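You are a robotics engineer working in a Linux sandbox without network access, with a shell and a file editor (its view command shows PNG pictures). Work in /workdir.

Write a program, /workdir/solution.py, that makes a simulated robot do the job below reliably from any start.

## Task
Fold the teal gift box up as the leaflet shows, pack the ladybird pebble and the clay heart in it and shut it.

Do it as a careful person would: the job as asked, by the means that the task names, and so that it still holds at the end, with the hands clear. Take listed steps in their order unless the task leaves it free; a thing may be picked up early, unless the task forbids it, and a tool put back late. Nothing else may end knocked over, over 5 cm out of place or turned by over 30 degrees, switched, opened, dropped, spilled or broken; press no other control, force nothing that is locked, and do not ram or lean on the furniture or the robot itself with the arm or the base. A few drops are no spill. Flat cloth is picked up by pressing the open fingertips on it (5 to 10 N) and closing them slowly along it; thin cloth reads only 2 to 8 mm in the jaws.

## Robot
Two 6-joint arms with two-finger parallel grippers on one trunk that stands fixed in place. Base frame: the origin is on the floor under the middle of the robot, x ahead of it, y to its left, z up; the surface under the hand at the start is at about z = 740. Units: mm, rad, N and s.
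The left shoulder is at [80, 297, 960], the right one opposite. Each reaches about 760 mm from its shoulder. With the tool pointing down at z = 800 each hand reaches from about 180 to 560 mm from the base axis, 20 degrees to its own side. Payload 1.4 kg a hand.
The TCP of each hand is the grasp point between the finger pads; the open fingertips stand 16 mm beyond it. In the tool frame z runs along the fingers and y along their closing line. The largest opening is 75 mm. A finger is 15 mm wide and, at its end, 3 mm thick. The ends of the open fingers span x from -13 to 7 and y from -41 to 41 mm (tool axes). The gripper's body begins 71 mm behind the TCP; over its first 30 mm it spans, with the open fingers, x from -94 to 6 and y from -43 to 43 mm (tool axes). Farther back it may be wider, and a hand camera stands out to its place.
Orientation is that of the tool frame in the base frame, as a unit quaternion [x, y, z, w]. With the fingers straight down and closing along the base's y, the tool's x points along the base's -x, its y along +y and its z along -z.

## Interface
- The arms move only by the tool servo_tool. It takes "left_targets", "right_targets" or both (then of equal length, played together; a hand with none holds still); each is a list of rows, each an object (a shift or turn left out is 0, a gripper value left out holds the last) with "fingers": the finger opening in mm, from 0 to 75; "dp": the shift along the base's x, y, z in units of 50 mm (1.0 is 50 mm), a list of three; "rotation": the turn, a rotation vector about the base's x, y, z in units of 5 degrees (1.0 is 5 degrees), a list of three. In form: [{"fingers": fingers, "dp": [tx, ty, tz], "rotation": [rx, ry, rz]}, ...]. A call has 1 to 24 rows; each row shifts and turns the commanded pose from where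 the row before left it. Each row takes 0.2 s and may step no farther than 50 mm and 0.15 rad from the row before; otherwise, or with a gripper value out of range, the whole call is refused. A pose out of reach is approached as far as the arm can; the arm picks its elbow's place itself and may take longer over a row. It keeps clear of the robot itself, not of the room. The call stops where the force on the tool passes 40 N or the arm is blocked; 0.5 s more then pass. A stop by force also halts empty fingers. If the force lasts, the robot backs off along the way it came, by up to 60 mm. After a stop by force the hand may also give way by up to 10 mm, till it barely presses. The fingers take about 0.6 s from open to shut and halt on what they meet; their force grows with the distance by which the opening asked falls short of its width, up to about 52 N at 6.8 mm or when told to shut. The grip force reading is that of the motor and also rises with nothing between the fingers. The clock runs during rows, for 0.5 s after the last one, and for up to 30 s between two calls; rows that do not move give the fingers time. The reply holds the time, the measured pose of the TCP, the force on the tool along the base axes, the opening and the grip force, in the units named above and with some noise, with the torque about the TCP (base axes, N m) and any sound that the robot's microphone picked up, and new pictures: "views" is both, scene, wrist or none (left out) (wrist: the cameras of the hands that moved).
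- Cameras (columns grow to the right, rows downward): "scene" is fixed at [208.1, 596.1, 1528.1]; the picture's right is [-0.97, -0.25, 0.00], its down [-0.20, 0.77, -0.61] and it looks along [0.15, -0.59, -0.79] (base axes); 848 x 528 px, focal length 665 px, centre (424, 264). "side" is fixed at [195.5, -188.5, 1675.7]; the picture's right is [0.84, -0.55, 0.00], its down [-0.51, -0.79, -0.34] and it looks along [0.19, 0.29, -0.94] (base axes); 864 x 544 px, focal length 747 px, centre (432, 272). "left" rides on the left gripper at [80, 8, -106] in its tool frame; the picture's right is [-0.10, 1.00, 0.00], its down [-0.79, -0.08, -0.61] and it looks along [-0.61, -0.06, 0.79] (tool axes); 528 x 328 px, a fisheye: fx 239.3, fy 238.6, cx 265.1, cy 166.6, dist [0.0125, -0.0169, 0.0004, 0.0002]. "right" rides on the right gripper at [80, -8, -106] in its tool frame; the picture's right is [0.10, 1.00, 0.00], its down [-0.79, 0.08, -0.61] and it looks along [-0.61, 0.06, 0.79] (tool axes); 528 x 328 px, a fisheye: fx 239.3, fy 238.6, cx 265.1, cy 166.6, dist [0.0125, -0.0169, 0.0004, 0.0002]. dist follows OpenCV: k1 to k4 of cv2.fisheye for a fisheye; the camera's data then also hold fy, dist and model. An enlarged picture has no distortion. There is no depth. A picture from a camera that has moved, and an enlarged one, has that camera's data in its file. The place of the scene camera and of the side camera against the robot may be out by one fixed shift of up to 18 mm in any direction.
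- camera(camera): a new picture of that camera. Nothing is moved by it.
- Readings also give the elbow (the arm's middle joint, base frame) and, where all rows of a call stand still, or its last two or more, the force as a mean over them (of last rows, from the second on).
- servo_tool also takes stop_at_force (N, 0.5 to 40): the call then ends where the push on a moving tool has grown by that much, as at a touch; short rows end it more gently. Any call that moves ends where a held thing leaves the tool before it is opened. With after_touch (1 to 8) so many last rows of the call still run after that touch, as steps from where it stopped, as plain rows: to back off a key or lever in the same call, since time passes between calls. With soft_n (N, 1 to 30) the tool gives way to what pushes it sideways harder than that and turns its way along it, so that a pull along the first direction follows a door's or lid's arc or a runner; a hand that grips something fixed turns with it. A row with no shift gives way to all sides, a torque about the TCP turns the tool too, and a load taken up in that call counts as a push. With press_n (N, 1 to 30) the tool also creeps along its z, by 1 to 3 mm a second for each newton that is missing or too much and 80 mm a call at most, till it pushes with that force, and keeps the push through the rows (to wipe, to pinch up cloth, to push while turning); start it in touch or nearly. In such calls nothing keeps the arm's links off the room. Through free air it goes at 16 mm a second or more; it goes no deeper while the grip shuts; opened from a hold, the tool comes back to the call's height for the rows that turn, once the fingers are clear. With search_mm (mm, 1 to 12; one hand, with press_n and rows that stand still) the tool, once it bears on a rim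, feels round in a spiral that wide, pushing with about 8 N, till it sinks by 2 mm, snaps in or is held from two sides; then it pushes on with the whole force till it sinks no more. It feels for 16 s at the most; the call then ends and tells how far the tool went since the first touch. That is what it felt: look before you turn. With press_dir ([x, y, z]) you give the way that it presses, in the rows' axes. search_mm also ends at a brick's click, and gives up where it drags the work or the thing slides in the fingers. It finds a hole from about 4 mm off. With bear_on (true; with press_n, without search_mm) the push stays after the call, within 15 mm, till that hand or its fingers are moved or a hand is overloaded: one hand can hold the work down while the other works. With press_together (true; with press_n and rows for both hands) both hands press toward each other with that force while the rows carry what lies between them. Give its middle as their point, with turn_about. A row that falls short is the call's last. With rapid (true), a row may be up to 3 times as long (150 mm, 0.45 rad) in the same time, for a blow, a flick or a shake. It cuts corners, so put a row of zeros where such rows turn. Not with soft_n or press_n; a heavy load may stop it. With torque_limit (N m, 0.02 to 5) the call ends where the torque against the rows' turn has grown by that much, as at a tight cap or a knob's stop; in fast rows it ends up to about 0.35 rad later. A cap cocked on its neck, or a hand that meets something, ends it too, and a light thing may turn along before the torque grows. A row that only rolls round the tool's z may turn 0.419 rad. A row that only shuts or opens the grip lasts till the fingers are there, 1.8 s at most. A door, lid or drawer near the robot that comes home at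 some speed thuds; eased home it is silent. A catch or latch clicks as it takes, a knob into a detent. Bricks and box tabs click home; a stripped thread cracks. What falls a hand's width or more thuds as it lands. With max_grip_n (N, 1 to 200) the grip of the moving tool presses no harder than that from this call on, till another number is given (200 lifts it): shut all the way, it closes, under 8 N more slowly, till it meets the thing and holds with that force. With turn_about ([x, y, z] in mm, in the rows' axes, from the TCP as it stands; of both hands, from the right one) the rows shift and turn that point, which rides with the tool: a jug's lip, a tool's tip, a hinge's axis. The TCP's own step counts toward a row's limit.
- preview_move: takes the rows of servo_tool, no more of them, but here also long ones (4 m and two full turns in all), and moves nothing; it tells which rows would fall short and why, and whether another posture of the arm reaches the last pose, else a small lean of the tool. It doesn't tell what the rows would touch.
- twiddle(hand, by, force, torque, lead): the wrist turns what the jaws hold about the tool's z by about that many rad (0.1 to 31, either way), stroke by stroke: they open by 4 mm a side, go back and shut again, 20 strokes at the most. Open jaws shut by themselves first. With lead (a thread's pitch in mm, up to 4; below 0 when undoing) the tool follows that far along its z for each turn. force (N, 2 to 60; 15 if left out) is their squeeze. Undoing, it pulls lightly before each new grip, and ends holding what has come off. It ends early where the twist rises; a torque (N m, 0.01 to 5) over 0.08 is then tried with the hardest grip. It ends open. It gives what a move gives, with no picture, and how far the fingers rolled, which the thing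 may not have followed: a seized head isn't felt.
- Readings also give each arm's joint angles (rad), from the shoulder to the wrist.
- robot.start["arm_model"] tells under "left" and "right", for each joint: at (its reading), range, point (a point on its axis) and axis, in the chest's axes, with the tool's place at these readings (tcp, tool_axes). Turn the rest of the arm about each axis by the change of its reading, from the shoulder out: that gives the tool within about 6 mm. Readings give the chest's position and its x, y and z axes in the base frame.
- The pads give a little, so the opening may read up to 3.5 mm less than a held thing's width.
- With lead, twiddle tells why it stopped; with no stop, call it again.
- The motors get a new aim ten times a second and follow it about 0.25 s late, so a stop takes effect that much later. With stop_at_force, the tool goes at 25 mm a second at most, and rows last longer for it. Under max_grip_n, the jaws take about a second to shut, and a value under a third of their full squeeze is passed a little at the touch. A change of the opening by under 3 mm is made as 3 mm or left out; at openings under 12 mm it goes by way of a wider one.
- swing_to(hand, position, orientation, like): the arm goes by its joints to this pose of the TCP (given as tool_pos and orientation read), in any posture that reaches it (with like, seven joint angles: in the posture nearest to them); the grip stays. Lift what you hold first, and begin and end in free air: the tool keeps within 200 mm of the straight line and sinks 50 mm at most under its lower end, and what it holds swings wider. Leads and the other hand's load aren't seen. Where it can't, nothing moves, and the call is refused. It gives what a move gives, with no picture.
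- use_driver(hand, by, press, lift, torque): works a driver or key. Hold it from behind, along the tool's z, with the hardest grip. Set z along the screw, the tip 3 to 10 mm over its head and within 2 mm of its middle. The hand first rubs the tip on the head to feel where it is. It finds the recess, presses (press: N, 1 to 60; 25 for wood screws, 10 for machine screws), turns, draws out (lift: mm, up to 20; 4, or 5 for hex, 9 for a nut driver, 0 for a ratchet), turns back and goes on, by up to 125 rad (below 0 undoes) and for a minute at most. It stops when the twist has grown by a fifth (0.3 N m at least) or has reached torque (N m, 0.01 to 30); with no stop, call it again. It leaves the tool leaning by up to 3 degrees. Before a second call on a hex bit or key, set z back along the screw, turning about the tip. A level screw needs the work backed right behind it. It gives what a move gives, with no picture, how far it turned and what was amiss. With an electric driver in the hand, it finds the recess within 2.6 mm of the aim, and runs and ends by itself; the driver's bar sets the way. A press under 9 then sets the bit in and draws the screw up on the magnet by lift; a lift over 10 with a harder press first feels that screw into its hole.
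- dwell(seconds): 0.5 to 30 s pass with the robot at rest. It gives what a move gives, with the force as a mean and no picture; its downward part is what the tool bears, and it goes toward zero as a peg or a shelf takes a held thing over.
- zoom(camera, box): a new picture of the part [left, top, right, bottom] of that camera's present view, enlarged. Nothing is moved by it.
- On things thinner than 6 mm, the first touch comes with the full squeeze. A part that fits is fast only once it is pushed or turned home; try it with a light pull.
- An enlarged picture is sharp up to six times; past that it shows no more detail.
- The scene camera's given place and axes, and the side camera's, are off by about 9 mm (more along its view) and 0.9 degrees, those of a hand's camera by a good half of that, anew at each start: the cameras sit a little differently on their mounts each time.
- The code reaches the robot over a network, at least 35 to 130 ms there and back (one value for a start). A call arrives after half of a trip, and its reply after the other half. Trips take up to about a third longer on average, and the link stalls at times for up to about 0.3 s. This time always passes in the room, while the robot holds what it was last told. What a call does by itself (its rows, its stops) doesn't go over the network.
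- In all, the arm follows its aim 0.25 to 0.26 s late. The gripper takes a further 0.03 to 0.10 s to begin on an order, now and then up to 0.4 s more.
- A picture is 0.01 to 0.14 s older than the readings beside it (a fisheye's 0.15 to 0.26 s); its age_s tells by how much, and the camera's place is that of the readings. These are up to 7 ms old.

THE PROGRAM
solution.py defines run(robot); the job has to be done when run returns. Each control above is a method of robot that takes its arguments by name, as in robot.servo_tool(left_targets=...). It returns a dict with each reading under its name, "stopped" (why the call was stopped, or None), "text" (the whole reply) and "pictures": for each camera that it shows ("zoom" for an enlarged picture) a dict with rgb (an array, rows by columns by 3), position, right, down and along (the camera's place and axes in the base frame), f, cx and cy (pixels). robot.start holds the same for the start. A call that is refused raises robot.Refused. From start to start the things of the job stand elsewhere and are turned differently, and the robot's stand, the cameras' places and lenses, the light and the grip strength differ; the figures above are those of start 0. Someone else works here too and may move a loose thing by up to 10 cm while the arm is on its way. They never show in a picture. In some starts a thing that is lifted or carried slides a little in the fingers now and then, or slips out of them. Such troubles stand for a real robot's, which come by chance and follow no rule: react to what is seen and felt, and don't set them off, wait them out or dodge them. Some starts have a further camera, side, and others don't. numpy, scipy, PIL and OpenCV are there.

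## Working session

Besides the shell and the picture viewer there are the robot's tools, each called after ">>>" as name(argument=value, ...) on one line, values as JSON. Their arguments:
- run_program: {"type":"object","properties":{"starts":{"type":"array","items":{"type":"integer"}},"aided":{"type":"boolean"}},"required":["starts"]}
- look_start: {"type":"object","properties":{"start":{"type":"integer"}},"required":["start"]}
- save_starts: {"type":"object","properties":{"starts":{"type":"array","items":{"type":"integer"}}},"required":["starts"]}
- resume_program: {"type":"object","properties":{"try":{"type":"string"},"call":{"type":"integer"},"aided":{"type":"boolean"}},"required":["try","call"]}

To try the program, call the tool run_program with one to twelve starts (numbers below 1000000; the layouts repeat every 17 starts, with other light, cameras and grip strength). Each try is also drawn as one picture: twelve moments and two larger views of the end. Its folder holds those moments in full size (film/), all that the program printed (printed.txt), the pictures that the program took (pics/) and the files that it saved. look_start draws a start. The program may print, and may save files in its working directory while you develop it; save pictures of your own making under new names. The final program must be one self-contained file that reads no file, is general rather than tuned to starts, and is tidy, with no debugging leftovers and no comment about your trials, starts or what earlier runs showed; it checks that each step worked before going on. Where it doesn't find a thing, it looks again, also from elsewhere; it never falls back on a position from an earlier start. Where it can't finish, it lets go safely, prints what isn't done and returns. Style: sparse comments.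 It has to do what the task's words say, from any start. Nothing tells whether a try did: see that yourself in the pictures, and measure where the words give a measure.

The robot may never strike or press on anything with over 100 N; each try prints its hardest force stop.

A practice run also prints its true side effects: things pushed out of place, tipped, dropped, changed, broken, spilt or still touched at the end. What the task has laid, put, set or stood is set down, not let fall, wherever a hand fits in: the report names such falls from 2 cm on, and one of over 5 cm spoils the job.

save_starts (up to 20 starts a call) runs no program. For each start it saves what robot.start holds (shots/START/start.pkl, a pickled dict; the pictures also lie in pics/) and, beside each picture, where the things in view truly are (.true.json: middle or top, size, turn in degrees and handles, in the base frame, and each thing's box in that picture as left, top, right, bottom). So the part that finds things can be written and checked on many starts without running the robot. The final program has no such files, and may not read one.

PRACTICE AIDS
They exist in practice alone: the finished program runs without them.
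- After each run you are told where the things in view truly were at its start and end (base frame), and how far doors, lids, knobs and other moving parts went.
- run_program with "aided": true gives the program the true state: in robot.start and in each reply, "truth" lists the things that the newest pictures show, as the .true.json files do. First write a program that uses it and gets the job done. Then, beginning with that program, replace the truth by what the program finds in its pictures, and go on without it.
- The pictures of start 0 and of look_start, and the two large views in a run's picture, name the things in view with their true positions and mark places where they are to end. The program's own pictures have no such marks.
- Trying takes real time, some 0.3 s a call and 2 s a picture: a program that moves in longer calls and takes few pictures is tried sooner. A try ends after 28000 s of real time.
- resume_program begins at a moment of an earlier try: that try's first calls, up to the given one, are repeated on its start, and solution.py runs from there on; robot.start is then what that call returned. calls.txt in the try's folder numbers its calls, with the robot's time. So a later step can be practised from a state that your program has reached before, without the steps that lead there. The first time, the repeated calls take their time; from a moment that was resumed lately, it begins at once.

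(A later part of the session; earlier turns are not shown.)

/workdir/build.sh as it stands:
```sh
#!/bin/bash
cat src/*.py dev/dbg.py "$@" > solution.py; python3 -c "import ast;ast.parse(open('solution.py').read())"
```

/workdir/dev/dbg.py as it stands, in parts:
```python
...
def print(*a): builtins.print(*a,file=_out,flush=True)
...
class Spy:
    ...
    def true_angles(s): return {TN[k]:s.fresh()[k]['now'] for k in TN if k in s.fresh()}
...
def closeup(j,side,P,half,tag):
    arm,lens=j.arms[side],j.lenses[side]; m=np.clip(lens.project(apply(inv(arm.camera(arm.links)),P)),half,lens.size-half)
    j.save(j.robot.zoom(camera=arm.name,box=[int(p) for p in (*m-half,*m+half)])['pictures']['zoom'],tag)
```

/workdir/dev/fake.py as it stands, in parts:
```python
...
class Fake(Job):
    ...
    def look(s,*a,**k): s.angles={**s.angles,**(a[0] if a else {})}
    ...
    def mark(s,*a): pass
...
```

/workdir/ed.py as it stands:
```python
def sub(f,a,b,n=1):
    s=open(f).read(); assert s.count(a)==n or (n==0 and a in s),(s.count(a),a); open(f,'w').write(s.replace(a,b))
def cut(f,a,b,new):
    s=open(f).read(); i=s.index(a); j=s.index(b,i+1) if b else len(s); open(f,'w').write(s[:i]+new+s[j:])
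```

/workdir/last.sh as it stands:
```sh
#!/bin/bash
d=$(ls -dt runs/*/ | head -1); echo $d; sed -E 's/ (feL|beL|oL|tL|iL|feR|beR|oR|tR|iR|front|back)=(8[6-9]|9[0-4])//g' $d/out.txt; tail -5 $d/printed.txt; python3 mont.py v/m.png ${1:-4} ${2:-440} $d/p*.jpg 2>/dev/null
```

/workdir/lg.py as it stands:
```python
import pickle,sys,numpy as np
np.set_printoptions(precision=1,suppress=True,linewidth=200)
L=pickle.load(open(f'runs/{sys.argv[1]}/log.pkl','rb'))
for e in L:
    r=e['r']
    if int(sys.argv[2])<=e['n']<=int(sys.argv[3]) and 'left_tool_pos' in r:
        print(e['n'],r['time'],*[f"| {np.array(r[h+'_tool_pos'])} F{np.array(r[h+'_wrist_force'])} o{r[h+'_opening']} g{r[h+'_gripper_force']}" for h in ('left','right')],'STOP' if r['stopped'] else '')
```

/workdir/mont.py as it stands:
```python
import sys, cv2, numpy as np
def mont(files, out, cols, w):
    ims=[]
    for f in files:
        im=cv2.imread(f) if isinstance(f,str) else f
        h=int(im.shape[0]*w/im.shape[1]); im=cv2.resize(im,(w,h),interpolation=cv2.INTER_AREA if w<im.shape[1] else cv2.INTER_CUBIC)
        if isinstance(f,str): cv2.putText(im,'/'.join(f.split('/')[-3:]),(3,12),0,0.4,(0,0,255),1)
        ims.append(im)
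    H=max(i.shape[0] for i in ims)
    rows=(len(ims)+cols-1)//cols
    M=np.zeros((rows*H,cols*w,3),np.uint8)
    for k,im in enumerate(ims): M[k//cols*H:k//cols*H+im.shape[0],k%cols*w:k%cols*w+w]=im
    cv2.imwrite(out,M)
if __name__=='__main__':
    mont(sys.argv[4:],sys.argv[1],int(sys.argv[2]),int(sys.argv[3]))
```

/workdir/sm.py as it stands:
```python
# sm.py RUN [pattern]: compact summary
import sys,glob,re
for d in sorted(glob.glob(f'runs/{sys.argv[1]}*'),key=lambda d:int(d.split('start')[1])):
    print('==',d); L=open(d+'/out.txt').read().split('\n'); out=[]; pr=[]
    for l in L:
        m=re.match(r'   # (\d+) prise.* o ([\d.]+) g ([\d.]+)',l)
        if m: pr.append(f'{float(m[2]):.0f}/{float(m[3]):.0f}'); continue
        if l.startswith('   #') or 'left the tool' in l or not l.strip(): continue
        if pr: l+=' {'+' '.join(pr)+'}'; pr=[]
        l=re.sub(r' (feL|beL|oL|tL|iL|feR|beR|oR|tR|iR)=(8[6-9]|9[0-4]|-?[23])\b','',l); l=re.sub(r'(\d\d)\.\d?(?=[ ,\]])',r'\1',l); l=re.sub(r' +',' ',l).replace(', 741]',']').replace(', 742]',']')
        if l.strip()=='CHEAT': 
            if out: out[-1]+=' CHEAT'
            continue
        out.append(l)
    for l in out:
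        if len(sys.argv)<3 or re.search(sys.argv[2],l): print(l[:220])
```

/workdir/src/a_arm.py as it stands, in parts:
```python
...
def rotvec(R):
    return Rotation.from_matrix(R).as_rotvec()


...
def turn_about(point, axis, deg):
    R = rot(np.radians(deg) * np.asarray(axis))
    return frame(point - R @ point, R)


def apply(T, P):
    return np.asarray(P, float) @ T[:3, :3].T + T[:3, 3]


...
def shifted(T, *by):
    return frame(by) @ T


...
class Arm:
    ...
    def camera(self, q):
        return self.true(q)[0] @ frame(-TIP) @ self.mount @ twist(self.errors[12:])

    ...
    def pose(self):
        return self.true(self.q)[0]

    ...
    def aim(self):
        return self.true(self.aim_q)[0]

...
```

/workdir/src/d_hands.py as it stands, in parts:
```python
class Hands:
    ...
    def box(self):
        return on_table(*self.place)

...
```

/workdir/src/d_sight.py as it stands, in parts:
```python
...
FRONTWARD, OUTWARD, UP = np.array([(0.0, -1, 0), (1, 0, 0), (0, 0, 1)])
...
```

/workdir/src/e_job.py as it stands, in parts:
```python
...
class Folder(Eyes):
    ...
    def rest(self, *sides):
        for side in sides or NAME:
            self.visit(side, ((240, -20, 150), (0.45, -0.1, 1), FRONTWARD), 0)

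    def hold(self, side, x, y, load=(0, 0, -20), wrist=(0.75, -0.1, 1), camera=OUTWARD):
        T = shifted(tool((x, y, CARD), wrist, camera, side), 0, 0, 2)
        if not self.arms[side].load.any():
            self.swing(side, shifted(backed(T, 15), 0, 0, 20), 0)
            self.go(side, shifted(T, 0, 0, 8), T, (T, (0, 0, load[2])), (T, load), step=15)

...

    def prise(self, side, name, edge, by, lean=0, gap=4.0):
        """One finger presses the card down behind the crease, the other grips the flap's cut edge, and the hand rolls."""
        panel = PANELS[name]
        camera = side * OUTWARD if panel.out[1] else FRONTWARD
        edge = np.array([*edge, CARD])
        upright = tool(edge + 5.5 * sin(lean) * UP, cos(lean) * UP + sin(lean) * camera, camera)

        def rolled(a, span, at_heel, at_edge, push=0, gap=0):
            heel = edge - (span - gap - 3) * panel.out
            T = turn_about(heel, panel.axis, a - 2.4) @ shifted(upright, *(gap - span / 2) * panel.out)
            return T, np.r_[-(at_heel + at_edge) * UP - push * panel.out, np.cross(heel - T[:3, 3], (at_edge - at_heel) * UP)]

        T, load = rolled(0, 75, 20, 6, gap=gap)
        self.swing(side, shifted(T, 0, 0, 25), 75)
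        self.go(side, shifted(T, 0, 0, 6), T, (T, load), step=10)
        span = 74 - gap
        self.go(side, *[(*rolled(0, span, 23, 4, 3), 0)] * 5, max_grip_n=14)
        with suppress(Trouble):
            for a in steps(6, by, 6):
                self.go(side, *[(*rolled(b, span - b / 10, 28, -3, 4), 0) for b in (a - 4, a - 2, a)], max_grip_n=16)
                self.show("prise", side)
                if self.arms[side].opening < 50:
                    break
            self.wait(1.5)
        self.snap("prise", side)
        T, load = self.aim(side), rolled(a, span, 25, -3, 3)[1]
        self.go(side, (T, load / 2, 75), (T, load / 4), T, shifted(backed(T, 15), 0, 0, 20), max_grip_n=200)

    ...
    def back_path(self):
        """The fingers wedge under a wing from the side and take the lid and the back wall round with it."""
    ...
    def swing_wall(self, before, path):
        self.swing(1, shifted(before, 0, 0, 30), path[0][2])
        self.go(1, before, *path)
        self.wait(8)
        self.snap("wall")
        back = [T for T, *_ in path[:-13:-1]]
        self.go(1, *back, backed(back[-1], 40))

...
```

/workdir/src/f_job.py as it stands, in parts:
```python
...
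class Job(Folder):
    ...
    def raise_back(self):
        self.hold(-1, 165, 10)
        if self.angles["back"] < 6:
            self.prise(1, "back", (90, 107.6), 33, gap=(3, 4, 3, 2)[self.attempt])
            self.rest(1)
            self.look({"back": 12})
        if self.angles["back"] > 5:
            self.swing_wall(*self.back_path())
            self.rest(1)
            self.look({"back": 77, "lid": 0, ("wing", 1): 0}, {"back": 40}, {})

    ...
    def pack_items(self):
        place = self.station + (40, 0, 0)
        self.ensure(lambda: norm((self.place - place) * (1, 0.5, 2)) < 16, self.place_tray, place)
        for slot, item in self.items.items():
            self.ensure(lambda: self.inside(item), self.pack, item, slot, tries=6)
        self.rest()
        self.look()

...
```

>>> run_program(starts=[0,1,2,4,9], aided=true)

```text
start 0: the program ran to its end; ended at 362 s after 215 calls; force stops 0; side effects: gift box left inner is still touched; picture: runs/095_start0/film.png
truly, at the start (base frame, mm): teal gift box middle [275.0, 98.0, 741.0], turned -55.0 degrees; ladybird pebble middle [363.0, 325.0, 751.0], turned -64.0 degrees; teal gift box inside top [279.0, 100.0, 743.0], turned -55.0 degrees; clay heart middle [402.0, -165.0, 748.0], turned -148.0 degrees; teal gift box right front ear middle [269.0, -30.0, 741.0], turned to -0.0 degrees (shut 90.0, open 0.0); teal gift box right outer wall middle [340.0, 4.0, 741.0], turned to -0.0 degrees (shut 90.0, open 0.0); teal gift box right wall top middle [360.0, -24.0, 741.0], turned to -0.0 degrees (shut 90.0, open 0.0); teal gift box right inner wall middle [379.0, -51.0, 741.0], turned to -0.0 degrees (shut 90.0, open 0.0); teal gift box front wall middle [210.0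, 53.0, 741.0], turned to 0.0 degrees (shut 90.0, open 0.0); teal gift box left back ear middle [282.0, 225.0, 741.0], turned to 0.0 degrees (shut 90.0, open 0.0); teal gift box left lid wing middle [351.0, 265.0, 741.0], turned to 0.0 degrees (shut 90.0, open 0.0); teal gift box right back ear middle [397.0, 59.0, 741.0], turned to 0.0 degrees (shut 90.0, open 0.0); teal gift box left outer wall middle [210.0, 191.0, 741.0], turned to -0.0 degrees (shut 90.0, open 0.0); teal gift box back wall middle [341.0, 143.0, 741.0], turned to -0.0 degrees (shut 90.0, open 0.0); teal gift box lid middle [405.0, 188.0, 741.0], turned to -0.0 degrees (shut 90.0, open 0.0); teal gift box left wall top middle [191.0, 219.0, 741.0], turned to -0.0 degrees (shut 90.0, open 0.0)
truly, at the end (base frame, mm): teal gift box middle [309.0, -28.0, 742.0], turned -86.0 degrees; ladybird pebble middle [513.0, 345.0, 751.0], turned -37.0 degrees; teal gift box inside top [313.0, -27.0, 743.0], turned -86.0 degrees; clay heart middle [496.0, -286.0, 748.0], turned 164.0 degrees; teal gift box left inner wall middle [296.0, 153.0, 741.0], turned to 0.4 degrees (shut 90.0, open 0.0); teal gift box left wall top middle [299.0, 120.0, 741.0], turned to -0.3 degrees (shut 90.0, open 0.0); teal gift box left outer wall middle [301.0, 86.0, 742.0], turned to 0.0 degrees (shut 90.0, open 0.0); teal gift box left back ear middle [379.0, 79.0, 747.0], turned to 0.8 degrees (shut 90.0, open 0.0); teal gift box left front ear middle [224.0, 68.0, 742.0], turned to 1.4 degrees (shut 90.0, open 0.0); teal gift box left lid wing middle [457.0, 78.0, 762.0], turned to 0.1 degrees (shut 90.0, open 0.0); teal gift box right inner wall middle [323.0, -208.0, 742.0], turned to -0.0 degrees (shut 90.0, open 0.0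); teal gift box back wall middle [388.0, -22.0, 747.0], turned to 11.0 degrees (shut 90.0, open 0.0); teal gift box right wall top middle [320.0, -175.0, 742.0], turned to -0.0 degrees (shut 90.0, open 0.0); teal gift box front wall middle [231.0, -33.0, 742.0], turned to 0.0 degrees (shut 90.0, open 0.0); teal gift box right back ear middle [394.0, -123.0, 747.0], turned to 0.6 degrees (shut 90.0, open 0.0); teal gift box right outer wall middle [318.0, -141.0, 742.0], turned to 0.0 degrees (shut 90.0, open 0.0)
truly, parts that move: teal gift box right front ear turns from 90 (shut) to 0 (open) degrees: -0 at the start, -0 to 0.1 on the way, 0.1 at the end; teal gift box right outer wall turns from 90 (shut) to 0 (open) degrees: -0 at the start, -0 to 0.4 on the way, 0 at the end; teal gift box right wall top turns from 90 (shut) to 0 (open) degrees: -0 at the start, -0.1 to 1.2 on the way, -0 at the end; teal gift box right inner wall turns from 90 (shut) to 0 (open) degrees: -0 at the start, -0.1 to 1.2 on the way, -0 at the end; teal gift box front wall turns from 90 (shut) to 0 (open) degrees: 0 at the start, 0 to 0.1 on the way, 0 at the end; teal gift box left back ear turns from 90 (shut) to 0 (open) degrees: 0 at the start, 0 to 0.8 on the way, 0.8 at the end; teal gift box left lid wing turns from 90 (shut) to 0 (open) degrees: 0 at the start, 0 to 0.1 on the way, 0.1 at the end; teal gift box right back ear turns from 90 (shut) to 0 (open) degrees: 0 at the start, 0 to 1.7 on the way, 0.6 at the end

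start 1: the program ran to its end; ended at 292 s after 161 calls; force stops 0; side effects: gift box left inner is still touched; picture: runs/095_start1/film.png
truly, at the start (base frame, mm): teal gift box middle [481.0, 57.0, 741.0], turned -110.0 degrees; ladybird pebble middle [652.0, 219.0, 751.0], turned -163.0 degrees; teal gift box inside top [485.0, 56.0, 743.0], turned -110.0 degrees; clay heart middle [507.0, -321.0, 748.0], turned -128.0 degrees; teal gift box left front ear middle [442.0, 179.0, 741.0], turned to -0.0 degrees (shut 90.0, open 0.0); teal gift box right inner wall middle [419.0, -113.0, 741.0], turned to -0.0 degrees (shut 90.0, open 0.0); teal gift box front wall middle [406.0, 84.0, 741.0], turned to 0.0 degrees (shut 90.0, open 0.0); teal gift box right wall top middle [430.0, -82.0, 741.0], turned to -0.0 degrees (shut 90.0, open 0.0); teal gift box right front ear middle [373.0, -12.0, 741.0], turned to -0.0 degrees (shut 90.0, open 0.0); teal gift box right outer wall middle [442.0, -50.0, 741.0], turned to -0.0 degrees (shut 90.0, open 0.0); teal gift box left outer wall middle [520.0, 164.0, 741.0], turned to -0.0 degrees (shut 90.0, open 0.0); teal gift box left wall top middle [531.0, 196.0, 741.0], turned to -0.0 degrees (shut 90.0, open 0.0); teal gift box left inner wall middle [542.0, 227.0, 741.0], turned to -0.0 degrees (shut 90.0, open 0.0); teal gift box right back ear middle [520.0, -65.0, 741.0], turned to 0.0 degrees (shut 90.0, open 0.0); teal gift box left back ear middle [589.0, 126.0, 741.0], turned to 0.0 degrees (shut 90.0, open 0.0); teal gift box back wall middle [556.0, 30.0, 741.0], turned to -0.0 degrees (shut 90.0, open 0.0)
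truly, at the end (base frame, mm): teal gift box middle [413.0, 7.0, 742.0], turned -95.0 degrees; ladybird pebble middle [652.0, 219.0, 751.0], turned -163.0 degrees; teal gift box inside top [417.0, 6.0, 743.0], turned -95.0 degrees; clay heart middle [507.0, -321.0, 748.0], turned -128.0 degrees; teal gift box left inner wall middle [429.0, 187.0, 741.0], turned to 0.4 degrees (shut 90.0, open 0.0); teal gift box left wall top middle [426.0, 154.0, 741.0], turned to -0.3 degrees (shut 90.0, open 0.0); teal gift box left outer wall middle [423.0, 120.0, 742.0], turned to -0.0 degrees (shut 90.0, open 0.0); teal gift box left back ear middle [499.0, 101.0, 747.0], turned to 0.6 degrees (shut 90.0, open 0.0); teal gift box left front ear middle [344.0, 115.0, 742.0], turned to 1.4 degrees (shut 90.0, open 0.0); teal gift box left lid wing middle [576.0, 87.0, 763.0], turned to 0.0 degrees (shut 90.0, open 0.0); teal gift box right inner wall middle [397.0, -173.0, 742.0], turned to 0.1 degrees (shut 90.0, open 0.0); teal gift box back wall middle [492.0, 0.0, 748.0], turned to 11.3 degrees (shut 90.0, open 0.0); teal gift box right wall top middle [400.0, -141.0, 742.0], turned to 0.2 degrees (shut 90.0, open 0.0); teal gift box front wall middle [334.0, 14.0, 742.0], turned to -0.0 degrees (shut 90.0, open 0.0); teal gift box right outer wall middle [403.0, -107.0, 742.0], turned to 0.1 degrees (shut 90.0, open 0.0); teal gift box right front ear middle [326.0, -87.0, 742.0], turned to 0.1 degrees (shut 90.0, open 0.0)
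truly, parts that move: teal gift box left front ear turns from 90 (shut) to 0 (open) degrees: -0 at the start, -0 to 1.4 on the way, 1.4 at the end; teal gift box right inner wall turns from 90 (shut) to 0 (open) degrees: -0 at the start, -0.4 to 1.1 on the way, 0.1 at the end; teal gift box front wall turns from 90 (shut) to 0 (open) degrees: 0 at the start, 0 to 0 on the way, -0 at the end; teal gift box right wall top turns from 90 (shut) to 0 (open) degrees: -0 at the start, -0.4 to 1.1 on the way, 0.2 at the end; teal gift box right front ear turns from 90 (shut) to 0 (open) degrees: -0 at the start, -0 to 0.2 on the way, 0.1 at the end; teal gift box right outer wall turns from 90 (shut) to 0 (open) degrees: -0 at the start, -0 to 0.5 on the way, 0.1 at the end; teal gift box left outer wall turns from 90 (shut) to 0 (open) degrees: -0 at the start, -0.7 to -0 on the way, -0 at the end; teal gift box left wall top turns from 90 (shut) to 0 (open) degrees: -0 at the start, -0.4 to 0.2 on the way, -0.3 at the end

start 2: the program ran to its end; ended at 420 s after 242 calls; force stops 0; side effects: gift box left inner is still touched; picture: runs/095_start2/film.png
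truly, at the start (base frame, mm): teal gift box middle [276.0, 8.0, 741.0], turned -94.0 degrees; ladybird pebble middle [392.0, 143.0, 751.0], turned 69.0 degrees; teal gift box inside top [280.0, 8.0, 743.0], turned -94.0 degrees; clay heart middle [447.0, -345.0, 748.0], turned -122.0 degrees; mercury ball middle [323.0, 613.0, 773.0], turned -170.0 degrees; teal gift box right back ear middle [347.0, -99.0, 741.0], turned to 0.0 degrees (shut 90.0, open 0.0); teal gift box right inner wall middle [263.0, -172.0, 741.0], turned to -0.0 degrees (shut 90.0, open 0.0); teal gift box right wall top middle [266.0, -139.0, 741.0], turned to -0.0 degrees (shut 90.0, open 0.0); neptune ball middle [473.0, 613.0, 781.0], turned -170.0 degrees; teal gift box right lid wing middle [426.0, -97.0, 741.0], turned to 0.0 degrees (shut 90.0, open 0.0); teal gift box right outer wall middle [268.0, -106.0, 741.0], turned to -0.0 degrees (shut 90.0, open 0.0); painting block middle [398.0, 645.0, 750.0], turned -90.0 degrees; teal gift box back wall middle [356.0, 2.0, 741.0], turned to -0.0 degrees (shut 90.0, open 0.0); teal gift box right front ear middle [191.0, -87.0, 741.0], turned to -0.0 degrees (shut 90.0, open 0.0); teal gift box lid middle [433.0, -3.0, 741.0], turned to -0.0 degrees (shut 90.0, open 0.0); teal gift box tuck flap middle [507.0, -8.0, 741.0], turned to -0.0 degrees (shut 90.0, open 0.0)
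truly, at the end (base frame, mm): teal gift box middle [327.0, -5.0, 742.0], turned -90.0 degrees; ladybird pebble middle [497.0, 254.0, 751.0], turned 147.0 degrees; teal gift box inside top [331.0, -5.0, 743.0], turned -90.0 degrees; clay heart middle [496.0, -304.0, 748.0], turned -12.0 degrees; teal gift box left inner wall middle [327.0, 176.0, 741.0], turned to 0.3 degrees (shut 90.0, open 0.0); teal gift box left wall top middle [327.0, 143.0, 741.0], turned to -0.3 degrees (shut 90.0, open 0.0); teal gift box left outer wall middle [327.0, 109.0, 742.0], turned to -0.0 degrees (shut 90.0, open 0.0); teal gift box left back ear middle [404.0, 96.0, 748.0], turned to 0.6 degrees (shut 90.0, open 0.0); teal gift box left front ear middle [249.0, 96.0, 742.0], turned to 1.4 degrees (shut 90.0, open 0.0); teal gift box left lid wing middle [482.0, 89.0, 764.0], turned to 0.0 degrees (shut 90.0, open 0.0); teal gift box right inner wall middle [326.0, -186.0, 742.0], turned to 0.0 degrees (shut 90.0, open 0.0); teal gift box back wall middle [406.0, -5.0, 748.0], turned to 12.0 degrees (shut 90.0, open 0.0); teal gift box right wall top middle [326.0, -153.0, 742.0], turned to 0.4 degrees (shut 90.0, open 0.0); teal gift box front wall middle [247.0, -5.0, 742.0], turned to -0.0 degrees (shut 90.0, open 0.0); teal gift box right back ear middle [404.0, -106.0, 748.0], turned to 0.5 degrees (shut 90.0, open 0.0); teal gift box right outer wall middle [326.0, -119.0, 742.0], turned to 0.1 degrees (shut 90.0, open 0.0)
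truly, parts that move: teal gift box right back ear turns from 90 (shut) to 0 (open) degrees: 0 at the start, 0 to 1.1 on the way, 0.5 at the end; teal gift box right inner wall turns from 90 (shut) to 0 (open) degrees: -0 at the start, -0.2 to 1 on the way, 0 at the end; teal gift box right wall top turns from 90 (shut) to 0 (open) degrees: -0 at the start, -0.1 to 1.1 on the way, 0.4 at the end; teal gift box right lid wing turns from 90 (shut) to 0 (open) degrees: 0 at the start, 0 to 1.1 on the way, 1 at the end; teal gift box right outer wall turns from 90 (shut) to 0 (open) degrees: -0 at the start, -0 to 0.4 on the way, 0.1 at the end; teal gift box back wall turns from 90 (shut) to 0 (open) degrees: -0 at the start, -0 to 35.2 on the way, 12 at the end; teal gift box right front ear turns from 90 (shut) to 0 (open) degrees: -0 at the start, -0 to 0.2 on the way, 0.2 at the end; teal gift box lid turns from 90 (shut) to 0 (open) degrees: -0 at the start, -0.8 to 0.1 on the way, -0.1 at the end

start 4: the program ran to its end; ended at 391 s after 214 calls; force stops 0; side effects: gift box left inner is still touched; picture: runs/095_start4/film.png
truly, at the start (base frame, mm): teal gift box middle [445.0, -62.0, 741.0], turned 13.0 degrees; ladybird pebble middle [404.0, 245.0, 751.0], turned 39.0 degrees; teal gift box inside top [445.0, -58.0, 743.0], turned 13.0 degrees; clay heart middle [579.0, -266.0, 748.0], turned -120.0 degrees; white one-by-four window frame middle [372.0, -493.0, 761.0], turned 93.0 degrees; teal gift box left lid wing middle [319.0, 70.0, 741.0], turned to 0.0 degrees (shut 90.0, open 0.0); black one-by-two brick middle [368.0, -574.0, 752.0], turned -88.0 degrees; teal gift box left back ear middle [329.0, -8.0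, 741.0], turned to 0.0 degrees (shut 90.0, open 0.0); teal gift box lid middle [410.0, 92.0, 741.0], turned to -0.0 degrees (shut 90.0, open 0.0); teal gift box tuck flap middle [394.0, 164.0, 741.0], turned to -0.0 degrees (shut 90.0, open 0.0); teal gift box back wall middle [428.0, 16.0, 741.0], turned to -0.0 degrees (shut 90.0, open 0.0); orange three-by-eight building plate middle [449.0, -525.0, 745.0], turned 89.0 degrees; teal gift box left outer wall middle [334.0, -87.0, 741.0], turned to -0.0 degrees (shut 90.0, open 0.0); teal gift box left wall top middle [301.0, -95.0, 741.0], turned to -0.0 degrees (shut 90.0, open 0.0); teal gift box left inner wall middle [269.0, -102.0, 741.0], turned to -0.0 degrees (shut 90.0, open 0.0); teal gift box right lid wing middle [502.0, 112.0, 741.0], turned to 0.0 degrees (shut 90.0, open 0.0)
truly, at the end (base frame, mm): teal gift box middle [401.0, 6.0, 742.0], turned -86.0 degrees; ladybird pebble middle [482.0, 304.0, 751.0], turned -27.0 degrees; teal gift box inside top [405.0, 6.0, 743.0], turned -86.0 degrees; clay heart middle [579.0, -266.0, 748.0], turned -120.0 degrees; teal gift box left inner wall middle [388.0, 186.0, 741.0], turned to 0.4 degrees (shut 90.0, open 0.0); teal gift box left wall top middle [390.0, 153.0, 741.0], turned to -0.4 degrees (shut 90.0, open 0.0); teal gift box left outer wall middle [393.0, 119.0, 742.0], turned to 0.0 degrees (shut 90.0, open 0.0); teal gift box left back ear middle [471.0, 112.0, 748.0], turned to 0.0 degrees (shut 90.0, open 0.0); teal gift box left front ear middle [316.0, 101.0, 742.0], turned to 1.4 degrees (shut 90.0, open 0.0); teal gift box left lid wing middle [548.0, 111.0, 765.0], turned to 0.0 degrees (shut 90.0, open 0.0); teal gift box right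 inner wall middle [414.0, -175.0, 742.0], turned to -0.2 degrees (shut 90.0, open 0.0); teal gift box back wall middle [479.0, 11.0, 748.0], turned to 12.9 degrees (shut 90.0, open 0.0); teal gift box right wall top middle [411.0, -142.0, 742.0], turned to 0.0 degrees (shut 90.0, open 0.0); teal gift box front wall middle [322.0, 0.0, 742.0], turned to -0.0 degrees (shut 90.0, open 0.0); teal gift box right outer wall middle [409.0, -108.0, 742.0], turned to 0.1 degrees (shut 90.0, open 0.0); teal gift box right front ear middle [330.0, -101.0, 742.0], turned to 0.2 degrees (shut 90.0, open 0.0)
truly, parts that move: teal gift box left lid wing turns from 90 (shut) to 0 (open) degrees: 0 at the start, 0 to 0 on the way, 0 at the end; teal gift box left back ear turns from 90 (shut) to 0 (open) degrees: 0 at the start, 0 to 0 on the way, 0 at the end; teal gift box lid turns from 90 (shut) to 0 (open) degrees: -0 at the start, -1.2 to 0.1 on the way, -0.3 at the end; teal gift box tuck flap turns from 90 (shut) to 0 (open) degrees: -0 at the start, -0 to -0 on the way, -0 at the end; teal gift box back wall turns from 90 (shut) to 0 (open) degrees: -0 at the start, -0 to 35.8 on the way, 12.9 at the end; teal gift box left outer wall turns from 90 (shut) to 0 (open) degrees: -0 at the start, -0.5 to -0 on the way, 0 at the end; teal gift box left wall top turns from 90 (shut) to 0 (open) degrees: -0 at the start, -0.4 to -0 on the way, -0.4 at the end; teal gift box left inner wall turns from 90 (shut) to 0 (open) degrees: -0 at the start, -0 to 0.4 on the way, 0.4 at the end

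start 9: the program ran to its end; ended at 378 s after 217 calls; force stops 0; side effects: gift box left inner is still touched; picture: runs/095_start9/film.png
truly, at the start (base frame, mm): teal gift box middle [432.0, 18.0, 741.0], turned 142.0 degrees; ladybird pebble middle [470.0, 266.0, 751.0], turned 176.0 degrees; teal gift box inside top [429.0, 15.0, 743.0], turned 142.0 degrees; clay heart middle [474.0, -302.0, 748.0], turned -17.0 degrees; teal gift box right wall top middle [316.0, 110.0, 741.0], turned to -0.0 degrees (shut 90.0, open 0.0); teal gift box lid middle [334.0, -106.0, 741.0], turned to -0.0 degrees (shut 90.0, open 0.0); teal gift box right inner wall middle [290.0, 130.0, 741.0], turned to -0.0 degrees (shut 90.0, open 0.0); teal gift box tuck flap middle [289.0, -164.0, 741.0], turned to -0.0 degrees (shut 90.0, open 0.0); teal gift box right outer wall middle [342.0, 89.0, 741.0], turned to -0.0 degrees (shut 90.0, open 0.0); teal gift box right lid wing middle [261.0, -47.0, 741.0], turned to -0.0 degrees (shut 90.0, open 0.0); teal gift box right back ear middle [304.0, 20.0, 741.0], turned to 0.0 degrees (shut 90.0, open 0.0); teal gift box right front ear middle [400.0, 142.0, 741.0], turned to -0.0 degrees (shut 90.0, open 0.0); teal gift box left lid wing middle [409.0, -164.0, 741.0], turned to 0.0 degrees (shut 90.0, open 0.0); teal gift box back wall middle [383.0, -44.0, 741.0], turned to -0.0 degrees (shut 90.0, open 0.0); teal gift box left back ear middle [463.0, -106.0, 741.0], turned to 0.0 degrees (shut 90.0, open 0.0); teal gift box front wall middle [481.0, 80.0, 741.0], turned to 0.0 degrees (shut 90.0, open 0.0)
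truly, at the end (base frame, mm): teal gift box middle [400.0, 4.0, 742.0], turned -92.0 degrees; ladybird pebble middle [485.0, 301.0, 751.0], turned 152.0 degrees; teal gift box inside top [404.0, 4.0, 743.0], turned -92.0 degrees; clay heart middle [474.0, -302.0, 748.0], turned -17.0 degrees; teal gift box left inner wall middle [405.0, 184.0, 741.0], turned to 0.4 degrees (shut 90.0, open 0.0); teal gift box left wall top middle [404.0, 151.0, 741.0], turned to -0.3 degrees (shut 90.0, open 0.0); teal gift box left outer wall middle [403.0, 118.0, 742.0], turned to -0.0 degrees (shut 90.0, open 0.0); teal gift box left back ear middle [480.0, 102.0, 747.0], turned to 1.1 degrees (shut 90.0, open 0.0); teal gift box left front ear middle [325.0, 107.0, 742.0], turned to 1.3 degrees (shut 90.0, open 0.0); teal gift box left lid wing middle [558.0, 93.0, 761.0], turned to 0.0 degrees (shut 90.0, open 0.0); teal gift box right inner wall middle [394.0, -177.0, 742.0], turned to 0.4 degrees (shut 90.0, open 0.0); teal gift box right wall top middle [395.0, -144.0, 742.0], turned to 0.5 degrees (shut 90.0, open 0.0); teal gift box back wall middle [479.0, 1.0, 747.0], turned to 10.5 degrees (shut 90.0, open 0.0); teal gift box front wall middle [321.0, 6.0, 742.0], turned to -0.0 degrees (shut 90.0, open 0.0); teal gift box right outer wall middle [396.0, -110.0, 742.0], turned to -0.0 degrees (shut 90.0, open 0.0); teal gift box right front ear middle [319.0, -95.0, 742.0], turned to 0.1 degrees (shut 90.0, open 0.0)
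truly, parts that move: teal gift box right wall top turns from 90 (shut) to 0 (open) degrees: -0 at the start, -0 to 1.2 on the way, 0.5 at the end; teal gift box lid turns from 90 (shut) to 0 (open) degrees: -0 at the start, -1.4 to 0.1 on the way, 0 at the end; teal gift box right inner wall turns from 90 (shut) to 0 (open) degrees: -0 at the start, -0 to 1.2 on the way, 0.4 at the end; teal gift box tuck flap turns from 90 (shut) to 0 (open) degrees: -0 at the start, -0 to 0.1 on the way, 0.1 at the end; teal gift box right outer wall turns from 90 (shut) to 0 (open) degrees: -0 at the start, -0.1 to 0.4 on the way, -0 at the end; teal gift box right lid wing turns from 90 (shut) to 0 (open) degrees: -0 at the start, -0.1 to 1.1 on the way, 1.1 at the end; teal gift box right back ear turns from 90 (shut) to 0 (open) degrees: 0 at the start, 0 to 0.1 on the way, -0 at the end; teal gift box right front ear turns from 90 (shut) to 0 (open) degrees: -0 at the start, -0 to 0.2 on the way, 0.1 at the end
```

```bash
cd /workdir && python3 sm.py 095 'prise|wall|rouble|ROUBLE|>>|Error|tuck |shut |FAIL|roll|latch'
```

```text
== runs/095_start0
trouble: the clay heart wasn't caught
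165 prise [306, -28] -87 0 back=33 {70/13 69/14 69/14 62/11 57/9 54/15}
176 wall [308, -28] -86 0 
187 wall [309, -28] -86 0 
198 wall [309, -28] -86 0 
209 wall [309, -28] -86 0 
TROUBLE it didn't work out
== runs/095_start1
111 prise [410, 7.0] -96 0 back=33 {70/14 69/13 69/16 68/13 65/10 59/9}
122 wall [412, 7.0] -95 0 
133 wall [412, 7.0] -95 0 
144 wall [413, 7.0] -95 0 
155 wall [413, 7.0] -95 0 
TROUBLE it didn't work out
== runs/095_start2
trouble: the clay heart wasn't caught
192 prise [326, -4.0] -90 0 back=34 {72/13 72/11 71/13 70/10 67/10 57/9}
203 wall [326, -5.0] -90 0 
214 wall [326, -5.0] -90 0 
225 wall [326, -5.0] -90 0 
236 wall [327, -5.0] -90 0 
TROUBLE it didn't work out
== runs/095_start4
147 prise [400, 6.0] -86 0 back=6 {69/16 69/14 69/11 67/11 49/0}
158 wall [401, 6.0] -86 0 
175 prise [400, 6.0] -86 0 back=36 {61/10 61/14 61/13 60/11 56/12 56/11}
186 wall [400, 6.0] -86 0 
197 wall [401, 6.0] -86 0 
208 wall [401, 6.0] -86 0 
TROUBLE it didn't work out
== runs/095_start9
156 prise [398, 4.0] -92 0 {69/12 69/10 54/0 0/42}
172 prise [398, 4.0] -92 0 back=4 {62/12 61/12 61/11 60/10 26/0}
189 prise [397, 4.0] -93 0 back=32 {64/13 64/12 64/10 62/10 57/12 57/10}
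200 wall [398, 4.0] -92 0 
211 wall [400, 4.0] -92 0 
TROUBLE it didn't work out
```

```bash
cd /workdir && sed -i 's/self.ensure(lambda: self.inside(item)/self.ensure(lambda: self.packed(item)/' src/f_job.py; grep -E "MARK prep" runs/095_start9/out.txt; python3 sm.py 095_start0 | head -14;  python3 sm.py 095_start2 | head -18; cat > dev/x2.py <<'E'
def main(j):
    go=j.go
    def traced(side,*p,**k):
      for part in ([p] if len(p)!=3 or not k.get('max_grip_n') else [p[:1],p[1:2],p[2:]]):
        go(side,*part,**k); closeup(j,1,apply(j.arms[1].pose,(0,j.arms[1].opening/2*np.sign(j.pose(1)[1,1]),0)),20,'A'); j.robot.camera(camera='left')
        T,G=j.pose(1),j.aim(1); L=j.robot.last
        print('      rot',np.degrees(rotvec(T[:3,:3]@G[:3,:3].T)),'e',(T-G)[:3,3],'M',j.box[:3,:3].T@L['right_moment']*100,'F',j.box[:3,:3].T@L['right_wrist_force'],L['right_opening'],L['right_gripper_force'],{k:v for k,v in j.robot.true_angles().items() if k=='back'})
    j.hold(-1,165,10); j.go=traced; j.show=lambda *a:0
    j.prise(1, "back", (90, 107.6), 33, gap=3)
E
./build.sh runs/095_start9/mark_prepare.txt dev/x2.py
```

```text
MARK prepare 145 t=234 cpu=17
== runs/095_start0
80 cal 24 24 0.61 11 [265 98 -55]
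80 cal 25 25 0.56 4 [265 98 -55]
82 cal [275, 98] -55 0 
MARK survey 82 t=106 cpu=11
86 ladybird pebble [353 325 -64] 751 0 err [0.1 1.9] 4
100 recover [265 98 -55] | err [ 1.3 -0.1 -0.1] sh 0.81 
104 clay heart [ 391 -164 -148] 748 0 err [ 1.6 -0.6] -2
trouble: the clay heart wasn't caught
116 recover [265 98 -55] | err [ 1. 0. -0.1] sh 0.81 
123 clay heart [ 460 -150 -139] 748 0 err [ 1.5 -0.5] 1
131 carry [275, 98] -55 0 
136 clay heart [ 485 -285 -196] 748 0 err [ 3.3 -1.4] -2
142 prepare [265 98 -55] | err [ 1.2 0.1 -0.1] sh 0.81 
== runs/095_start2
80 cal 25 25 0.66 11 [273 8.8 -93]
80 cal 25 25 0.62 4 [273 8.8 -93]
82 cal [276, 8.0] -94 0 
MARK survey 82 t=109 cpu=11
86 ladybird pebble [387 145 69] 751 0 err [0.1 1.6] -178
94 carry [276, 8.0] -94 0 
99 ladybird pebble [ 491 257 -212] 751 0 err [1.7 1.4] -178
103 clay heart [ 447 -342 -121] 748 0 err [-0.6 -0.9] -5
trouble: the clay heart wasn't caught
115 recover [273 8.9 -93] | err [ 0.3 0.8 -0.1] sh 0.86 
150 clay heart [ 357 -375 -115] 748 0 err [-0.1 -0.7] 1
158 carry [276, 8.0] -94 0 
163 clay heart [ 496 -300 -11] 748 0 err [-1.4 0.3] -1
169 prepare [273 8.9 -93] | err [ 0. 1. -0.] sh 0.84 
MARK parked 169 t=255 cpu=16
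179 push [323 -3. -89] | err [-0.1 0.1 0. ] sh 0.97 
MARK prepare 179 t=275 cpu=17
```

>>> resume_program(try="095_start9", call=145, aided=true)

```text
start 9: the program ran to its end; ended at 270 s after 50 calls; force stops 0; side effects: gift box left inner is still touched; picture: runs/096_start9/film.png
truly, at the start (base frame, mm): teal gift box middle [432.0, 18.0, 741.0], turned 142.0 degrees; ladybird pebble middle [470.0, 266.0, 751.0], turned 176.0 degrees; teal gift box inside top [429.0, 15.0, 743.0], turned 142.0 degrees; clay heart middle [474.0, -302.0, 748.0], turned -17.0 degrees; teal gift box right wall top middle [316.0, 110.0, 741.0], turned to -0.0 degrees (shut 90.0, open 0.0); teal gift box lid middle [334.0, -106.0, 741.0], turned to -0.0 degrees (shut 90.0, open 0.0); teal gift box right inner wall middle [290.0, 130.0, 741.0], turned to -0.0 degrees (shut 90.0, open 0.0); teal gift box tuck flap middle [289.0, -164.0, 741.0], turned to -0.0 degrees (shut 90.0, open 0.0); teal gift box right outer wall middle [342.0, 89.0, 741.0], turned to -0.0 degrees (shut 90.0, open 0.0); teal gift box right lid wing middle [261.0, -47.0, 741.0], turned to -0.0 degrees (shut 90.0, open 0.0); teal gift box right back ear middle [304.0, 20.0, 741.0], turned to 0.0 degrees (shut 90.0, open 0.0); teal gift box right front ear middle [400.0, 142.0, 741.0], turned to -0.0 degrees (shut 90.0, open 0.0); teal gift box left lid wing middle [409.0, -164.0, 741.0], turned to 0.0 degrees (shut 90.0, open 0.0); teal gift box back wall middle [383.0, -44.0, 741.0], turned to -0.0 degrees (shut 90.0, open 0.0); teal gift box left back ear middle [463.0, -106.0, 741.0], turned to 0.0 degrees (shut 90.0, open 0.0); teal gift box front wall middle [481.0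, 80.0, 741.0], turned to 0.0 degrees (shut 90.0, open 0.0)
truly, at the end (base frame, mm): teal gift box middle [398.0, 4.0, 742.0], turned -92.0 degrees; ladybird pebble middle [485.0, 301.0, 751.0], turned 152.0 degrees; teal gift box inside top [402.0, 4.0, 743.0], turned -92.0 degrees; clay heart middle [474.0, -302.0, 748.0], turned -17.0 degrees; teal gift box left inner wall middle [405.0, 185.0, 741.0], turned to 0.4 degrees (shut 90.0, open 0.0); teal gift box left wall top middle [404.0, 152.0, 741.0], turned to -0.3 degrees (shut 90.0, open 0.0); teal gift box right back ear middle [472.0, -100.0, 742.0], turned to 0.0 degrees (shut 90.0, open 0.0); teal gift box left outer wall middle [403.0, 118.0, 742.0], turned to -0.1 degrees (shut 90.0, open 0.0); teal gift box right outer wall middle [393.0, -110.0, 742.0], turned to 0.0 degrees (shut 90.0, open 0.0); teal gift box right wall top middle [392.0, -144.0, 742.0], turned to -0.0 degrees (shut 90.0, open 0.0); teal gift box left back ear middle [480.0, 102.0, 742.0], turned to 0.0 degrees (shut 90.0, open 0.0); teal gift box back wall middle [478.0, 1.0, 742.0], turned to 1.1 degrees (shut 90.0, open 0.0); teal gift box right lid wing middle [551.0, -97.0, 744.0], turned to 0.1 degrees (shut 90.0, open 0.0); teal gift box left front ear middle [324.0, 109.0, 742.0], turned to 0.1 degrees (shut 90.0, open 0.0); teal gift box right inner wall middle [390.0, -177.0, 742.0], turned to 0.0 degrees (shut 90.0, open 0.0); teal gift box lid middle [555.0, -2.0, 744.0], turned to 0.2 degrees (shut 90.0, open 0.0)
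truly, parts that move: teal gift box right wall top turns from 90 (shut) to 0 (open) degrees: -0 at the start, -0 to -0 on the way, -0 at the end; teal gift box lid turns from 90 (shut) to 0 (open) degrees: -0 at the start, -0 to 0.2 on the way, 0.2 at the end; teal gift box right inner wall turns from 90 (shut) to 0 (open) degrees: -0 at the start, -0 to 0.1 on the way, 0 at the end; teal gift box tuck flap turns from 90 (shut) to 0 (open) degrees: -0 at the start, -0 to -0 on the way, 0 at the end; teal gift box right outer wall turns from 90 (shut) to 0 (open) degrees: -0 at the start, -0.1 to -0 on the way, 0 at the end; teal gift box right lid wing turns from 90 (shut) to 0 (open) degrees: -0 at the start, -0.1 to 0.1 on the way, 0.1 at the end; teal gift box right back ear turns from 90 (shut) to 0 (open) degrees: 0 at the start, 0 to 0.1 on the way, 0 at the end; teal gift box right front ear turns from 90 (shut) to 0 (open) degrees: -0 at the start, -0 to 0.1 on the way, 0.1 at the end
```

```bash
cd /workdir && sed -n 5,9p runs/095_start0/out.txt | cut -c1-200; python3 lg.py 095_start0 87 95 | cut -c1-80; rm -f v/m.png; ./last.sh 7 260
```

```text
86 ladybird pebble [353.4 325.6 -64.1] 751.0 0 err [0.1 1.9] 4
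  >> 92 stopped in row 11 (left hand): the held thing left the tool; the commanded pose is now the measured one
trouble: a move was cut short (stopped in row 11 (left hand): the held thing left the tool; the commanded pose is now the measured one)
100 recover [265.6  98.7 -55.2]  | err [ 1.3 -0.1 -0.1]  sh 0.81 
104 clay heart [ 391.7 -164.5 -148.1] 748.0 0 err [ 1.6 -0.6] -2
87 122.1 | [384.2 322.5 886.2] F[-3.6  0.1 -0.2] o75.0 g0.2 | [ 387.5 -247.1  90
88 125.1 | [360.2 323.8 804.3] F[1.8 1.  0.8] o66.0 g0.1 | [ 387.5 -247.1  905.8
89 126.6 | [360.4 324.3 761.9] F[ 1.9 -0.1  1.7] o66.0 g0.1 | [ 387.5 -247.1  90
90 130.2 | [359.  324.3 760.7] F[0.1 0.7 0.8] o37.2 g14.5 | [ 387.5 -247.1  905.
91 131.6 | [358.3 323.7 799.2] F[-0.1  0.7 -2.4] o37.2 g15.0 | [ 387.5 -247.1  9
92 135.6 | [510.9 329.2 805.3] F[-1.9 -0.5 -0.6] o8.4 g0.1 | [ 387.4 -246.8  906
93 137.2 | [510.8 328.6 805.3] F[ 1.4  0.  -0.1] o20.1 g0.0 | [ 387.4 -246.8  90
94 138.5 | [508.8 328.1 870. ] F[-5.2 -0.5 -3. ] o20.1 g0.1 | [ 387.4 -246.8  90
95 141.1 | [387.7 244.7 903.8] F[4.2 0.1 0.6] o0.0 g38.9 | [ 387.4 -246.8  906.1
runs/096_start9/
      rot [-0.1  0.2 -0.1] e [-3.3 -1.8 -4.6] M [-34.   -1.6   9. ] F [-0.6  0.4 26.7] 74.8 0.1 {'back': 0.0}
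      rot [-0.6  0.1  0. ] e [-3.4 -3.2 -5.8] M [-11.2 -16.5  -6. ] F [-3.   3.5 26.8] 71.3 14.6 {'back': 0.0}
      rot [-1.1  0.7  0.1] e [-4.4 -3.8 -5.3] M [-87.   -1.1   3. ] F [-1.4  5.9 23.7] 71.3 13.8 {'back': 1.7}
      rot [-1.1  0.7  0.1] e [-4.2 -4.1 -5.2] M [-92.8  -7.3  -3. ] F [-2.6  6.2 24.1] 71.0 13.2 {'back': 4.0}
      rot [-1.6  1.2  0.1] e [-4.5 -4.9 -5.1] M [-97.8  -7.6  18. ] F [-1.9  7.6 24.7] 71.0 12.7 {'back': 6.1}
      rot [-1.5  1.   0.1] e [-4.2 -4.6 -4.9] M [-92.2   1.7  11. ] F [-1.   4.  23.9] 71.0 11.8 {'back': 7.8}
      rot [-1.7  1.   0.1] e [-4.4 -5.2 -4.8] M [-101.1   -0.7    6. ] F [-2.4  6.5 25.4] 70.7 11.5 {'back': 10.1}
      rot [-1.8  0.9  0.1] e [-4.2 -5.5 -5. ] M [-98.2   1.4   5. ] F [-0.8  6.1 25.9] 70.7 11.0 {'back': 12.4}
      rot [-1.7  1.   0.2] e [-4.2 -5.9 -4.7] M [-97.1  -0.5   1. ] F [-1.9  7.3 25. ] 70.5 10.1 {'back': 14.2}
      rot [-1.8  0.7  0.2] e [-4.  -6.6 -4.5] M [-84.2   2.1  11. ] F [-1.2  5.7 25.7] 70.2 15.4 {'back': 16.6}
      rot [-3.3  0.4  0. ] e [ -3.5 -15.4  -7.3] M [-46.3   5.8  -3. ] F [ 1.2  0.6 25.6] 51.6 0.1 {'back': 1.1}
      rot [-6.2 -0.1 -0.4] e [ -1.7 -32.  -11.9] M [-11.4   7.5   0. ] F [-2.3  1.9 25.5] 12.7 0.0 {'back': 1.1}
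      rot [-7.7 -0.2 -0.2] e [ -1.6 -38.5 -14.2] M [ 1.6  9.1 10. ] F [-0.7 -0.4 26.5] 0.0 42.3 {'back': 1.1}
      rot [-8.  -0.4 -0.2] e [ -1.5 -38.3 -15.2] M [ 2.4 13.1  7. ] F [-2.4 -0.1 26. ] 0.0 41.7 {'back': 1.1}
192   prise [398.0, 4.0, 742.0] -92.0 0 
      rot [-0.3 -0.5 -0.3] e [ 1.6 -1.6 -4.6] M [4.7 6.2 4. ] F [-0.1  0.5 -3.1] 74.5 0.1 {'back': 1.1}
```

View /workdir/v/m.png

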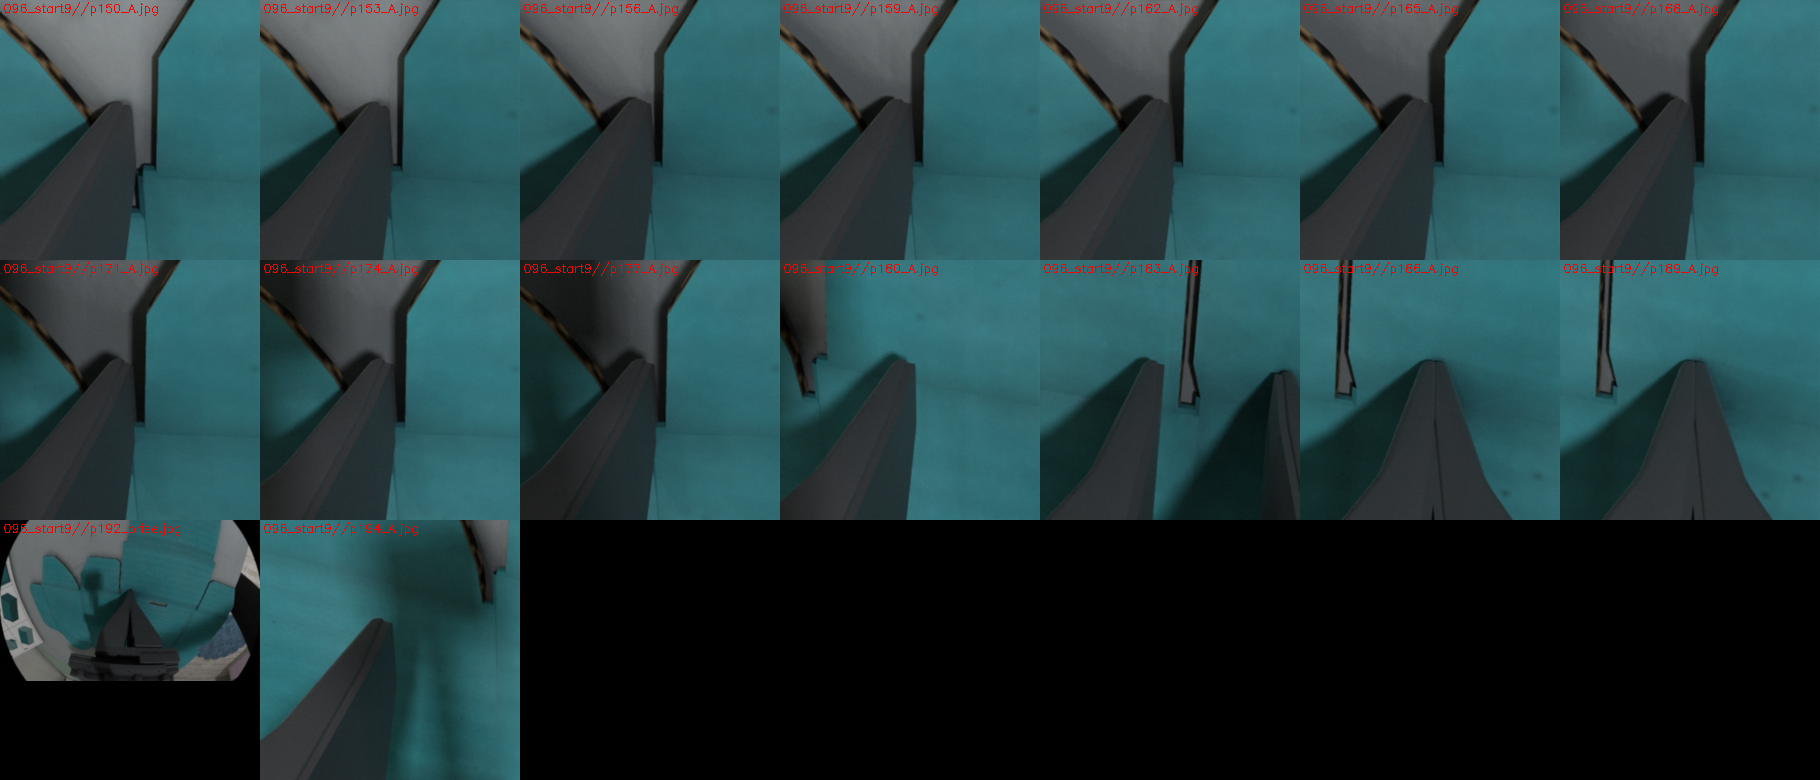

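```bash
cd /workdir; python3 - <<'E'
from ed import *
f='src/e_job.py'
sub(f,'def prise(self, side, name, edge, by, lean=0, gap=4.0):','def prise(self, side, name, edge, by, lean=0, gap=4.0, skew=0):')
sub(f,'T = turn_about(heel, panel.axis, a - 2.4) @ shifted(','T = turn_about(heel, panel.axis, a - 2.4) @ turn_about(edge, UP, skew) @ shifted(')
sub('src/f_job.py','(90, 107.6), 33, gap=(3, 4, 3, 2)[self.attempt])','(95, 107), 33, gap=3.5, skew=-5)')
E
cat > dev/x2.py <<'E'
def main(j):
    j.hold(-1,165,10)
    j.prise(1, "back", (95, 107), 33, gap=3.5,skew=-5); j.rest(1); j.look({'back':12}); j.mark('pr'); j.trace=2
    j.swing_wall(*j.back_path())
E
./build.sh runs/095_start9/mark_prepare.txt dev/x2.py
```

```text
(no output)
```

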